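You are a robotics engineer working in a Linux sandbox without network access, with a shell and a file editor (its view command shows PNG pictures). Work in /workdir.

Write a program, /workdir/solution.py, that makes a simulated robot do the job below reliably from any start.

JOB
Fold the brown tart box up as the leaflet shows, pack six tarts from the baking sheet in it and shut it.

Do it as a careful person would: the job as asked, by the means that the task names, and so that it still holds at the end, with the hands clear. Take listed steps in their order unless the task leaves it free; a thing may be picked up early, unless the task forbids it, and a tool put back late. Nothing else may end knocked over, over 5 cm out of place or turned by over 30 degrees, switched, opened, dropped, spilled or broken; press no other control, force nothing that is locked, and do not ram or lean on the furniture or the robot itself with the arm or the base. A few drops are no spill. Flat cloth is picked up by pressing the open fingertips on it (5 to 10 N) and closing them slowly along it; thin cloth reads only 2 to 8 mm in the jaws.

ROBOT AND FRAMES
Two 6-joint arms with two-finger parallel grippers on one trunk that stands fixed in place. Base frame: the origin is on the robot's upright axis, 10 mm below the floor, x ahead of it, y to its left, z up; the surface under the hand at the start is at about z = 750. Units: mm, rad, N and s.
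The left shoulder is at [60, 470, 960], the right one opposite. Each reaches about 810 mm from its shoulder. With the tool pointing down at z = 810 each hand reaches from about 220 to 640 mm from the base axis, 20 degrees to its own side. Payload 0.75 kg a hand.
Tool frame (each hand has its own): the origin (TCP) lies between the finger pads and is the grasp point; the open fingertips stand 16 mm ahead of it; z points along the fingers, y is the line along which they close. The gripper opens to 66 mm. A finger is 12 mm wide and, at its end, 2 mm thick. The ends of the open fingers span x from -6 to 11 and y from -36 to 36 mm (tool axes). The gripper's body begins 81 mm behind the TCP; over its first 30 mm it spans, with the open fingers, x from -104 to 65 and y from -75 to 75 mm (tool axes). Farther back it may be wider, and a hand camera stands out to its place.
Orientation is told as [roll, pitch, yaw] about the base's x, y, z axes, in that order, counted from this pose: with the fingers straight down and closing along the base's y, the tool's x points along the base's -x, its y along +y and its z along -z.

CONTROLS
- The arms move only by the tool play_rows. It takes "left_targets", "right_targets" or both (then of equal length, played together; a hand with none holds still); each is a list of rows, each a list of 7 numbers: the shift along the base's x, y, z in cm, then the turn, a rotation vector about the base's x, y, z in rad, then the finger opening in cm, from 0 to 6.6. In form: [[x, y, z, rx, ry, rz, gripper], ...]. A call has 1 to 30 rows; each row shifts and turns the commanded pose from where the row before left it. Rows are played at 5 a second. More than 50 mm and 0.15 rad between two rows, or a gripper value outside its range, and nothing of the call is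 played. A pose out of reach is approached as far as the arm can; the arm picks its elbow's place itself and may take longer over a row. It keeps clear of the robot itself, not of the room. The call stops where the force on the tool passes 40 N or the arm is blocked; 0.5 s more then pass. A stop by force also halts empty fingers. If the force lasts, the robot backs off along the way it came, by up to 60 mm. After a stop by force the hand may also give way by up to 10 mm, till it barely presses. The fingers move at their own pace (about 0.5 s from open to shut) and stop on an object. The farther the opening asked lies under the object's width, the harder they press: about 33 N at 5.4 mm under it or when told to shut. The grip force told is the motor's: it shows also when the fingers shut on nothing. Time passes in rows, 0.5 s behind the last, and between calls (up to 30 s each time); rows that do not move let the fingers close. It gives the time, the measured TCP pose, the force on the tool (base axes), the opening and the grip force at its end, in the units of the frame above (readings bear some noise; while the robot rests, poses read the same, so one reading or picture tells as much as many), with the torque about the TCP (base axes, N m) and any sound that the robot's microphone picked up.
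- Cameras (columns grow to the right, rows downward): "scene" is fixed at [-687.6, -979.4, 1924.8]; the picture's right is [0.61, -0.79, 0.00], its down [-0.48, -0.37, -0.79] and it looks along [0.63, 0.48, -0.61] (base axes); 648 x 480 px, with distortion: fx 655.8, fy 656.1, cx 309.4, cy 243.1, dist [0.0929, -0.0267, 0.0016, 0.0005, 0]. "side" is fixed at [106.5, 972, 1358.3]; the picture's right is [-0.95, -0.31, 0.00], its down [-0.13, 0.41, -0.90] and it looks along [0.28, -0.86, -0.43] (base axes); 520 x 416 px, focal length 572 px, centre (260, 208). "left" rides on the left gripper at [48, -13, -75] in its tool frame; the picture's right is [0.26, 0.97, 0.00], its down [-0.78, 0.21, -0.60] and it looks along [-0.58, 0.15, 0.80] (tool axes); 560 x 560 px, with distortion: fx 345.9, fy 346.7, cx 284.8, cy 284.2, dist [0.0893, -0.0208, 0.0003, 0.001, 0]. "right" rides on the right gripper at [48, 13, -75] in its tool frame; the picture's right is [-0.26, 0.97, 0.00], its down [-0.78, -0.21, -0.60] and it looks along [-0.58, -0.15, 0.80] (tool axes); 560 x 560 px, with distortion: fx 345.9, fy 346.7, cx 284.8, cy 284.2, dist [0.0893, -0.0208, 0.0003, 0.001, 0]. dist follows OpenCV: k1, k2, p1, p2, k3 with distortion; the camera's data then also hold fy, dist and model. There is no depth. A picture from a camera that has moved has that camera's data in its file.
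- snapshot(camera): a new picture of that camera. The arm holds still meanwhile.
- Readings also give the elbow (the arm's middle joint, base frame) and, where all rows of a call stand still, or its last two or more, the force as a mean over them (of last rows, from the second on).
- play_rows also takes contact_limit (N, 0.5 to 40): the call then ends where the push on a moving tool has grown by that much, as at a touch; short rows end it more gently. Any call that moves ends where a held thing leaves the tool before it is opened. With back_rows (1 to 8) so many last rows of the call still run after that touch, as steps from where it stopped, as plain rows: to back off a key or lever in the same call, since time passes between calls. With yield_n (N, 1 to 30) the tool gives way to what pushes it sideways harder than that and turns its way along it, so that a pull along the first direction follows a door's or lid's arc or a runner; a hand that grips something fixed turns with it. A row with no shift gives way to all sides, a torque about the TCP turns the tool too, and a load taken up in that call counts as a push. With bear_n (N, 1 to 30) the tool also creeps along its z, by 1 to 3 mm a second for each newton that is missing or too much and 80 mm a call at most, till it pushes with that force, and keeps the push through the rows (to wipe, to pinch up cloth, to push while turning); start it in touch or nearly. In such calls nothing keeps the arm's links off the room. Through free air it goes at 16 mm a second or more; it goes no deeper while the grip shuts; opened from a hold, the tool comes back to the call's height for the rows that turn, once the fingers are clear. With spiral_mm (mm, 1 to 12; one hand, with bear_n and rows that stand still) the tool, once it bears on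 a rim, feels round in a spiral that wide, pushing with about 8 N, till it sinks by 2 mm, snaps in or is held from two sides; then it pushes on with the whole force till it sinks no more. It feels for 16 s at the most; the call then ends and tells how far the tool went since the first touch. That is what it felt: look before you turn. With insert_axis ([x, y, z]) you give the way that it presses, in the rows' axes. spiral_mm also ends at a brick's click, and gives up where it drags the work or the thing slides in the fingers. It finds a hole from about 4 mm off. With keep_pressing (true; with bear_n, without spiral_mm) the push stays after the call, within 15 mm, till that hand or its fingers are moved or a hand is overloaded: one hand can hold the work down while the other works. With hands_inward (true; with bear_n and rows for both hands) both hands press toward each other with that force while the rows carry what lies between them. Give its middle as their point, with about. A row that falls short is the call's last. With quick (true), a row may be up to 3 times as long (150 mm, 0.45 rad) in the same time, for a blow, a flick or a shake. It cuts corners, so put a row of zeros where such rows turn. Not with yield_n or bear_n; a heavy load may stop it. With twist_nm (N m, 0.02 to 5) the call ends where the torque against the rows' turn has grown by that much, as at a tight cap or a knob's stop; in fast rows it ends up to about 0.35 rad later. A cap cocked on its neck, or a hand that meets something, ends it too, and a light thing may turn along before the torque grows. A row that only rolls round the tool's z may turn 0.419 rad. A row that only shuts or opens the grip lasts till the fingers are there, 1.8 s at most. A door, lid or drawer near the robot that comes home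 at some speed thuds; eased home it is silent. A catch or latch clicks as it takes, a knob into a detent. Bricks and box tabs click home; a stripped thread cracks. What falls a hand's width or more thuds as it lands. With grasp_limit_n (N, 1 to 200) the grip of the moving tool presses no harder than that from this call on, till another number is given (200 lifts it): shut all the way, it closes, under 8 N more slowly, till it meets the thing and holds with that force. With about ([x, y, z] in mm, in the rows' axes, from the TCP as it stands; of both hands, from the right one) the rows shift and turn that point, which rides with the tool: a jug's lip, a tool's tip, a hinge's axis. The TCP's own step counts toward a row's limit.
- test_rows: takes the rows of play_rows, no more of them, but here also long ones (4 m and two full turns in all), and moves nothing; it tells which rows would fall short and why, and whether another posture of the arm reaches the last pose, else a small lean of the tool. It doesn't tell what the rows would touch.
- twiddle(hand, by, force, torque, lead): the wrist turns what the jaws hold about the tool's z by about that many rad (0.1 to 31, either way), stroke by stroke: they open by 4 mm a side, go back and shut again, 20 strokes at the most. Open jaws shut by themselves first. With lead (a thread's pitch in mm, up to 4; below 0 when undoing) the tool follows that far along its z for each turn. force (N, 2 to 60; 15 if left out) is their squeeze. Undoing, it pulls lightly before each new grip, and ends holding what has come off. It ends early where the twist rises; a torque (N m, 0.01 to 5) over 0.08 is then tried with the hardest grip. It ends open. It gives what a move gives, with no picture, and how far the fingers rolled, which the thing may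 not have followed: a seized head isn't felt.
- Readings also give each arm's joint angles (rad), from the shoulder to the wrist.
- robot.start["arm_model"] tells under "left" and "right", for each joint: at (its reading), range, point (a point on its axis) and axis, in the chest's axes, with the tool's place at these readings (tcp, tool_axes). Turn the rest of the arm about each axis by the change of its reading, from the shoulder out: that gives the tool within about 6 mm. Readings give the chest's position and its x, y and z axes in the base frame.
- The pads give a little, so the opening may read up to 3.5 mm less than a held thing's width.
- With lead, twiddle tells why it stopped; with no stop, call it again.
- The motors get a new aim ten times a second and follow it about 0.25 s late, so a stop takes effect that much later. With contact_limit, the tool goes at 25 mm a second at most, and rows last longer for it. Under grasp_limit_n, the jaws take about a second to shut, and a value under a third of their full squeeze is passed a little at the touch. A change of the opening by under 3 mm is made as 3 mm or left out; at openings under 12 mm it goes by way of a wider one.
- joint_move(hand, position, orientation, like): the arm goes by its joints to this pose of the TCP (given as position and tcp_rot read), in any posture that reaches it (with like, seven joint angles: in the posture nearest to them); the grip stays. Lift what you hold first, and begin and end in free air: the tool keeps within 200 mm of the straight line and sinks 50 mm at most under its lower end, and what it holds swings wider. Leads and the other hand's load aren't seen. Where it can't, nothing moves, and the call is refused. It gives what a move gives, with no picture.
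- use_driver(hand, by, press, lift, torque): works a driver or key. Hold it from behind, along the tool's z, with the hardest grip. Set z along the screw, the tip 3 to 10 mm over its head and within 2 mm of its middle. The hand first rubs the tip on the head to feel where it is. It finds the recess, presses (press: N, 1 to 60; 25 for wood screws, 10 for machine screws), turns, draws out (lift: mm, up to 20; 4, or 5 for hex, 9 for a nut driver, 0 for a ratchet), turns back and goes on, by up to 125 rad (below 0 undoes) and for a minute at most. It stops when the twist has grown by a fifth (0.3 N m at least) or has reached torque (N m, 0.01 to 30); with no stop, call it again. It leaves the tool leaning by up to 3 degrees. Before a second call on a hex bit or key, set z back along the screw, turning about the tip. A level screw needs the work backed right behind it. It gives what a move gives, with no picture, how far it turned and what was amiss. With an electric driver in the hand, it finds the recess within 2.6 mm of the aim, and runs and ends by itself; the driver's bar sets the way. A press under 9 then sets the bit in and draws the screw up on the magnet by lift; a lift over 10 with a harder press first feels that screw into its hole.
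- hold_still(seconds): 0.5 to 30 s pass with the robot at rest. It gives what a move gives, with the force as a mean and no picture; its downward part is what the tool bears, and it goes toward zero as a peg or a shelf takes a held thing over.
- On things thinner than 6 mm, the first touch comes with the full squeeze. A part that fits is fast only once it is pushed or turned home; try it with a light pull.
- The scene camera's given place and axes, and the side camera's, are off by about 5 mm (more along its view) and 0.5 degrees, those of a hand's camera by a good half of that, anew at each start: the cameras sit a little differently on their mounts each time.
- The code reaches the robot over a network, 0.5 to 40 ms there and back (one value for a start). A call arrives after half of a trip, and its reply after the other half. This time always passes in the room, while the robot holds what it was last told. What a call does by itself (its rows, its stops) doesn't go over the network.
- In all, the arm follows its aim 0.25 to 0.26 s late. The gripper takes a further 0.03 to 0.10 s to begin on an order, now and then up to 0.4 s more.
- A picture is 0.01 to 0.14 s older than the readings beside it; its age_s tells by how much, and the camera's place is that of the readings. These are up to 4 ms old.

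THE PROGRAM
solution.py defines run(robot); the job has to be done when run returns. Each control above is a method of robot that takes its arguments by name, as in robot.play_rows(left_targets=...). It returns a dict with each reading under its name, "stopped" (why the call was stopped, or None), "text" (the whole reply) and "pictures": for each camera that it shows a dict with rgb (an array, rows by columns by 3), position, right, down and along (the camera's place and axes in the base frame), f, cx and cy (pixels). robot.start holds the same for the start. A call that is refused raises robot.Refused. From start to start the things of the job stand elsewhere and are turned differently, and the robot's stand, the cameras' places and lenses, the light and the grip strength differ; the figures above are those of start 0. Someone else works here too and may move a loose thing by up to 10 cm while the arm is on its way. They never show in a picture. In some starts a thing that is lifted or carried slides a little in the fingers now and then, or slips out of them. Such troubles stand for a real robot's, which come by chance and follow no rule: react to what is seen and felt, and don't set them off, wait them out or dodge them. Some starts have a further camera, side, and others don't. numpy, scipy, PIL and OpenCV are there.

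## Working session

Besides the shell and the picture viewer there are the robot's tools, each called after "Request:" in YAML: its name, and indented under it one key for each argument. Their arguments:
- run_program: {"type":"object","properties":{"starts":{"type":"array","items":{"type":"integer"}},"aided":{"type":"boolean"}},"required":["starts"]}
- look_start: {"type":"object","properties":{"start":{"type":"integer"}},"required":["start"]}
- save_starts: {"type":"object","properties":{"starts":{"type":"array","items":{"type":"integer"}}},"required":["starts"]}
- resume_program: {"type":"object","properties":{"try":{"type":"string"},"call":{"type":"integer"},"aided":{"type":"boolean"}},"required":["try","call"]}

Start 0 reads:
clock: 0.0
left_position: [376.0, 180.6, 1010.6]
left_tcp_rot: [0.01, 0.011, -0.005]
left_ft_force: [0.4, 0.9, -0.4]
left_moment: [-0.04, 0.0, 0.01]
left_finger_gap: 65.9
left_gripper_force: 0.1
left_joint angles: [0.742, 0.253, 0.0, 1.403, 0.0, 1.503, 0.737]
left_elbow: [158.1, 380.1, 1235.9]
right_position: [363.8, -205.2, 1020.5]
right_tcp_rot: [-0.01, 0.01, 0.002]
right_ft_force: [0.0, -0.4, -0.3]
right_moment: [0.03, 0.01, -0.04]
right_finger_gap: 65.9
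right_gripper_force: 0.1
right_joint angles: [0.717, 0.162, 0.0, 1.496, 0.0, 1.497, 0.714]
right_elbow: [140.8, -400.0, 1246.1]
chest position: [-0.0, 0.0, 959.9]
chest axes: [[1.0, -0.0004, 0.0], [0.0004, 1.0, 0.0], [0.0, 0.0, 1.0]]
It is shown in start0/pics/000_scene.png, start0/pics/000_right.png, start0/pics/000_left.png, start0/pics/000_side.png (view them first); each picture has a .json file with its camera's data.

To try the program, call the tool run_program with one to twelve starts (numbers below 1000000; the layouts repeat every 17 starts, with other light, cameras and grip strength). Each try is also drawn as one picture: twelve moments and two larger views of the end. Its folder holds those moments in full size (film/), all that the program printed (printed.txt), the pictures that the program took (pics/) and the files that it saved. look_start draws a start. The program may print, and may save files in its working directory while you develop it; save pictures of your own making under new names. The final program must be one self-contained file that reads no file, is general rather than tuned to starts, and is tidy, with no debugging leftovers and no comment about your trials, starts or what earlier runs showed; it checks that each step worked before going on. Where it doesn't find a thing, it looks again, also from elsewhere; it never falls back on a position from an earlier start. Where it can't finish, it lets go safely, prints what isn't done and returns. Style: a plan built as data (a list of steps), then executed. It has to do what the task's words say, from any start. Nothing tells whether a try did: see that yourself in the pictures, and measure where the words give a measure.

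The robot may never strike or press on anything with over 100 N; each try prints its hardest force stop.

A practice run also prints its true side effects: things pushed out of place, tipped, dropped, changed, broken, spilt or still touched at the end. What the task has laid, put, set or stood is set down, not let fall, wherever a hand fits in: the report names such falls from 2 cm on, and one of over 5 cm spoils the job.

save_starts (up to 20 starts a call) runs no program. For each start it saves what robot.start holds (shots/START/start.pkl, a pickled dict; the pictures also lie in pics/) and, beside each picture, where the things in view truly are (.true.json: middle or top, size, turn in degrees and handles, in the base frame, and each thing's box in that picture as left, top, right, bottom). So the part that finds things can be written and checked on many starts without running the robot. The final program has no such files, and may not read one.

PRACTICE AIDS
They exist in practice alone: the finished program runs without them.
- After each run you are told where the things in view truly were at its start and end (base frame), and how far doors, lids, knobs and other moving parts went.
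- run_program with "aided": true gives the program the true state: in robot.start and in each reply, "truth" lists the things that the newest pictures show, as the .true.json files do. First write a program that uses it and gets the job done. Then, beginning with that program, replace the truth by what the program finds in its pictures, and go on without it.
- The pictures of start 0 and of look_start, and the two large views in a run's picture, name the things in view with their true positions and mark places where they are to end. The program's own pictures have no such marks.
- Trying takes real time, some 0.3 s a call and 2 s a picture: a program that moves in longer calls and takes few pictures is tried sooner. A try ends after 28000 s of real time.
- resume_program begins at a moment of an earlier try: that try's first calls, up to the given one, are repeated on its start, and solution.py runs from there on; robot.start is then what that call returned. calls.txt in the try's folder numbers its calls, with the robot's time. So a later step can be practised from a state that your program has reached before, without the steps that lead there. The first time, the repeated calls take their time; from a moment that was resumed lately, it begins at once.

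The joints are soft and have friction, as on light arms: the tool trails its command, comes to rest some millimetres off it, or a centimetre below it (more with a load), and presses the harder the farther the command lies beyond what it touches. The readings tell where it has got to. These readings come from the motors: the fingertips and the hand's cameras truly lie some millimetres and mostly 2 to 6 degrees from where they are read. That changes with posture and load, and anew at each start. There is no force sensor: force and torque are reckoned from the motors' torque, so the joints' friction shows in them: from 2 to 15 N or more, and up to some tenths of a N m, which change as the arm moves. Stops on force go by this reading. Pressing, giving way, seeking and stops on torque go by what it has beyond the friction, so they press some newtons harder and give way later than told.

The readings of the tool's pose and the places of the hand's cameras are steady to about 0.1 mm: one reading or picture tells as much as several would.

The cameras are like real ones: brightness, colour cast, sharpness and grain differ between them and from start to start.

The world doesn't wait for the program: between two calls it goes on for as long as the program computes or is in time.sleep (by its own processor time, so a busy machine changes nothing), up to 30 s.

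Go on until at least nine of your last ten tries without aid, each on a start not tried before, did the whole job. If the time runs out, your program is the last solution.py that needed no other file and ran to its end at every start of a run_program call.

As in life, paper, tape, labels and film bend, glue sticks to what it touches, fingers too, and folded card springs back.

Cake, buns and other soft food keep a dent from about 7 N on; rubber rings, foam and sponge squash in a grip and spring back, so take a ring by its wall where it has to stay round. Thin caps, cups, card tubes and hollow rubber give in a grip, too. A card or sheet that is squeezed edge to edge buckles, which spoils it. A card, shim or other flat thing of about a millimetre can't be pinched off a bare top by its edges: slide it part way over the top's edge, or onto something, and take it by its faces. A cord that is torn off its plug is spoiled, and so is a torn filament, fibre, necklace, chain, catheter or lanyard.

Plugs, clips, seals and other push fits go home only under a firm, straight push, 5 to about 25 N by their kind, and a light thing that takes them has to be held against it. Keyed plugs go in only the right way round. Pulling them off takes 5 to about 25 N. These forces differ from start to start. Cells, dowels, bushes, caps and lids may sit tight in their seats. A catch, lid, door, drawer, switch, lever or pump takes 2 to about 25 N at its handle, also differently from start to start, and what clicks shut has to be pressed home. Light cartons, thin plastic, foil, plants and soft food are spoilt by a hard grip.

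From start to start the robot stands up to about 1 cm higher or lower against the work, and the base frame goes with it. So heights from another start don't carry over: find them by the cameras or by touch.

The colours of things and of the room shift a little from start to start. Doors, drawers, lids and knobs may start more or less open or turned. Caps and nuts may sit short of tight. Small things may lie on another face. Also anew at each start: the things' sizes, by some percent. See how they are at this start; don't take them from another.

```bash
cd /workdir && ls -laR . | head -50 && cat start0/pics/*.json && nproc && free -g && python3 -c "import cv2, scipy, numpy; print(cv2.__version__, scipy.__version__, numpy.__version__)"; pip list 2>/dev/null
```

```text
.:
total 16
drwxr-xr-x  4 agent agent 4096 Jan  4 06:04 .
drwxr-xr-x 22 root  root  4096 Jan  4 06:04 ..
drwxr-xr-x  2 agent agent 4096 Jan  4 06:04 pics
drwxr-xr-x  3 agent agent 4096 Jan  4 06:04 start0

./pics:
total 8
drwxr-xr-x 2 agent agent 4096 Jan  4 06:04 .
drwxr-xr-x 4 agent agent 4096 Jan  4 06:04 ..

./start0:
total 12
drwxr-xr-x 3 agent agent 4096 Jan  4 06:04 .
drwxr-xr-x 4 agent agent 4096 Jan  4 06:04 ..
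drwxr-xr-x 2 agent agent 4096 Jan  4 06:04 pics

./start0/pics:
total 1812
drwxr-xr-x 2 agent agent   4096 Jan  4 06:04 .
drwxr-xr-x 3 agent agent   4096 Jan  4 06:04 ..
-rw-r--r-- 1 agent agent    273 Jan  1  1970 000_left.json
-rw-r--r-- 1 agent agent 457231 Jan  1  1970 000_left.png
-rw-r--r-- 1 agent agent    276 Jan  1  1970 000_right.json
-rw-r--r-- 1 agent agent 473509 Jan  1  1970 000_right.png
-rw-r--r-- 1 agent agent    276 Jan  1  1970 000_scene.json
-rw-r--r-- 1 agent agent 511916 Jan  1  1970 000_scene.png
-rw-r--r-- 1 agent agent    194 Jan  1  1970 000_side.json
-rw-r--r-- 1 agent agent 381010 Jan  1  1970 000_side.png
{"position": [328.8, 166.3, 1086.4], "right": [-0.2517, 0.9677, 0.0141], "down": [0.7844, 0.1956, 0.5887], "along": [0.5669, 0.1592, -0.8083], "f": 345.9, "cx": 284.8, "cy": 284.2, "fy": 346.7, "dist": [0.0893, -0.0208, 0.0003, 0.001, 0], "model": "radial", "age_s": 0.106}{"position": [316.9, -191.4, 1095.9], "right": [0.2535, 0.9672, -0.0132], "down": [0.7833, -0.1972, 0.5895], "along": [0.5676, -0.1598, -0.8077], "f": 345.9, "cx": 284.8, "cy": 284.2, "fy": 346.7, "dist": [0.0893, -0.0208, 0.0003, 0.001, 0], "model": "radial", "age_s": 0.117}{"position": [-687.6, -979.4, 1924.8], "right": [0.6121, -0.7908, 0.0], "down": [-0.4837, -0.3744, -0.7911], "along": [0.6256, 0.4842, -0.6117], "f": 655.8, "cx": 309.4, "cy": 243.1, "fy": 656.1, "dist": [0.0929, -0.0267, 0.0016, 0.0005, 0], "model": "radial", "age_s": 0.109}{"position": [106.5, 972.0, 1358.3], "right": [-0.9522, -0.3055, 0.0], "down": [-0.1306, 0.4072, -0.904], "along": [0.2761, -0.8608, -0.4276], "f": 571.5, "cx": 260.0, "cy": 208.0, "age_s": 0.1}2
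               total        used        free      shared  buff/cache   available
Mem:               3           0           3           0           0           3
Swap:              0           0           0
4.12.0 1.16.1 2.3.5
```

View /workdir/start0/pics/000_scene.png

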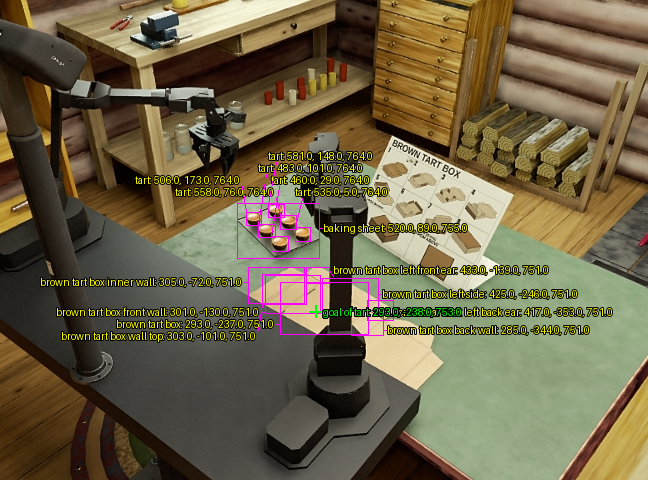

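View /workdir/start0/pics/000_right.png

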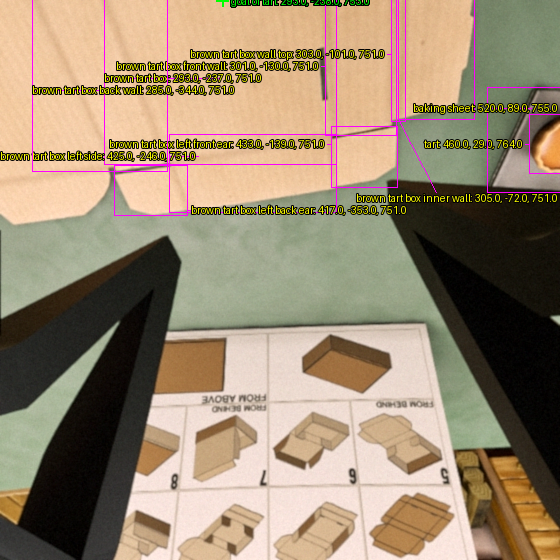

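View /workdir/start0/pics/000_left.png

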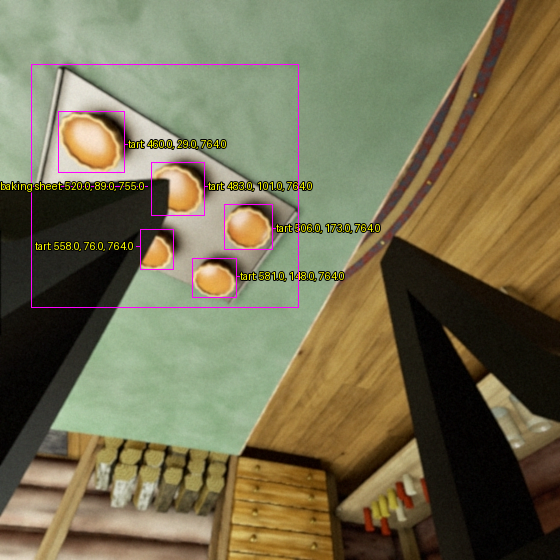

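View /workdir/start0/pics/000_side.png

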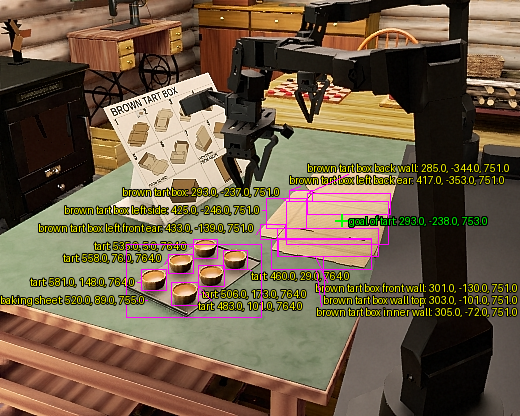

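Request:
save_starts:
  starts: [0,1,2,3,4,5,6,7,8,9,10,11,12,13,14,15,16]

```text
shots/0: start.pkl, pics/000_scene.true.json, pics/000_right.true.json, pics/000_left.true.json, pics/000_side.true.json
shots/1: start.pkl, pics/000_scene.true.json, pics/000_right.true.json, pics/000_left.true.json, pics/000_side.true.json
shots/2: start.pkl, pics/000_scene.true.json, pics/000_right.true.json, pics/000_left.true.json, pics/000_side.true.json
shots/3: start.pkl, pics/000_scene.true.json, pics/000_right.true.json, pics/000_left.true.json, pics/000_side.true.json
shots/4: start.pkl, pics/000_scene.true.json, pics/000_right.true.json, pics/000_left.true.json, pics/000_side.true.json
shots/5: start.pkl, pics/000_scene.true.json, pics/000_right.true.json, pics/000_left.true.json, pics/000_side.true.json
shots/6: start.pkl, pics/000_scene.true.json, pics/000_right.true.json, pics/000_left.true.json, pics/000_side.true.json
shots/7: start.pkl, pics/000_scene.true.json, pics/000_right.true.json, pics/000_left.true.json, pics/000_side.true.json
shots/8: start.pkl, pics/000_scene.true.json, pics/000_right.true.json, pics/000_left.true.json, pics/000_side.true.json
shots/9: start.pkl, pics/000_scene.true.json, pics/000_right.true.json, pics/000_left.true.json, pics/000_side.true.json
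shots/10: start.pkl, pics/000_scene.true.json, pics/000_right.true.json, pics/000_left.true.json, pics/000_side.true.json
shots/11: start.pkl, pics/000_scene.true.json, pics/000_right.true.json, pics/000_left.true.json, pics/000_side.true.json
shots/12: start.pkl, pics/000_scene.true.json, pics/000_right.true.json, pics/000_left.true.json, pics/000_side.true.json
shots/13: start.pkl, pics/000_scene.true.json, pics/000_right.true.json, pics/000_left.true.json, pics/000_side.true.json
shots/14: start.pkl, pics/000_scene.true.json, pics/000_right.true.json, pics/000_left.true.json, pics/000_side.true.json
shots/15: start.pkl, pics/000_scene.true.json, pics/000_right.true.json, pics/000_left.true.json, pics/000_side.true.json
shots/16: start.pkl, pics/000_scene.true.json, pics/000_right.true.json, pics/000_left.true.json, pics/000_side.true.json
```

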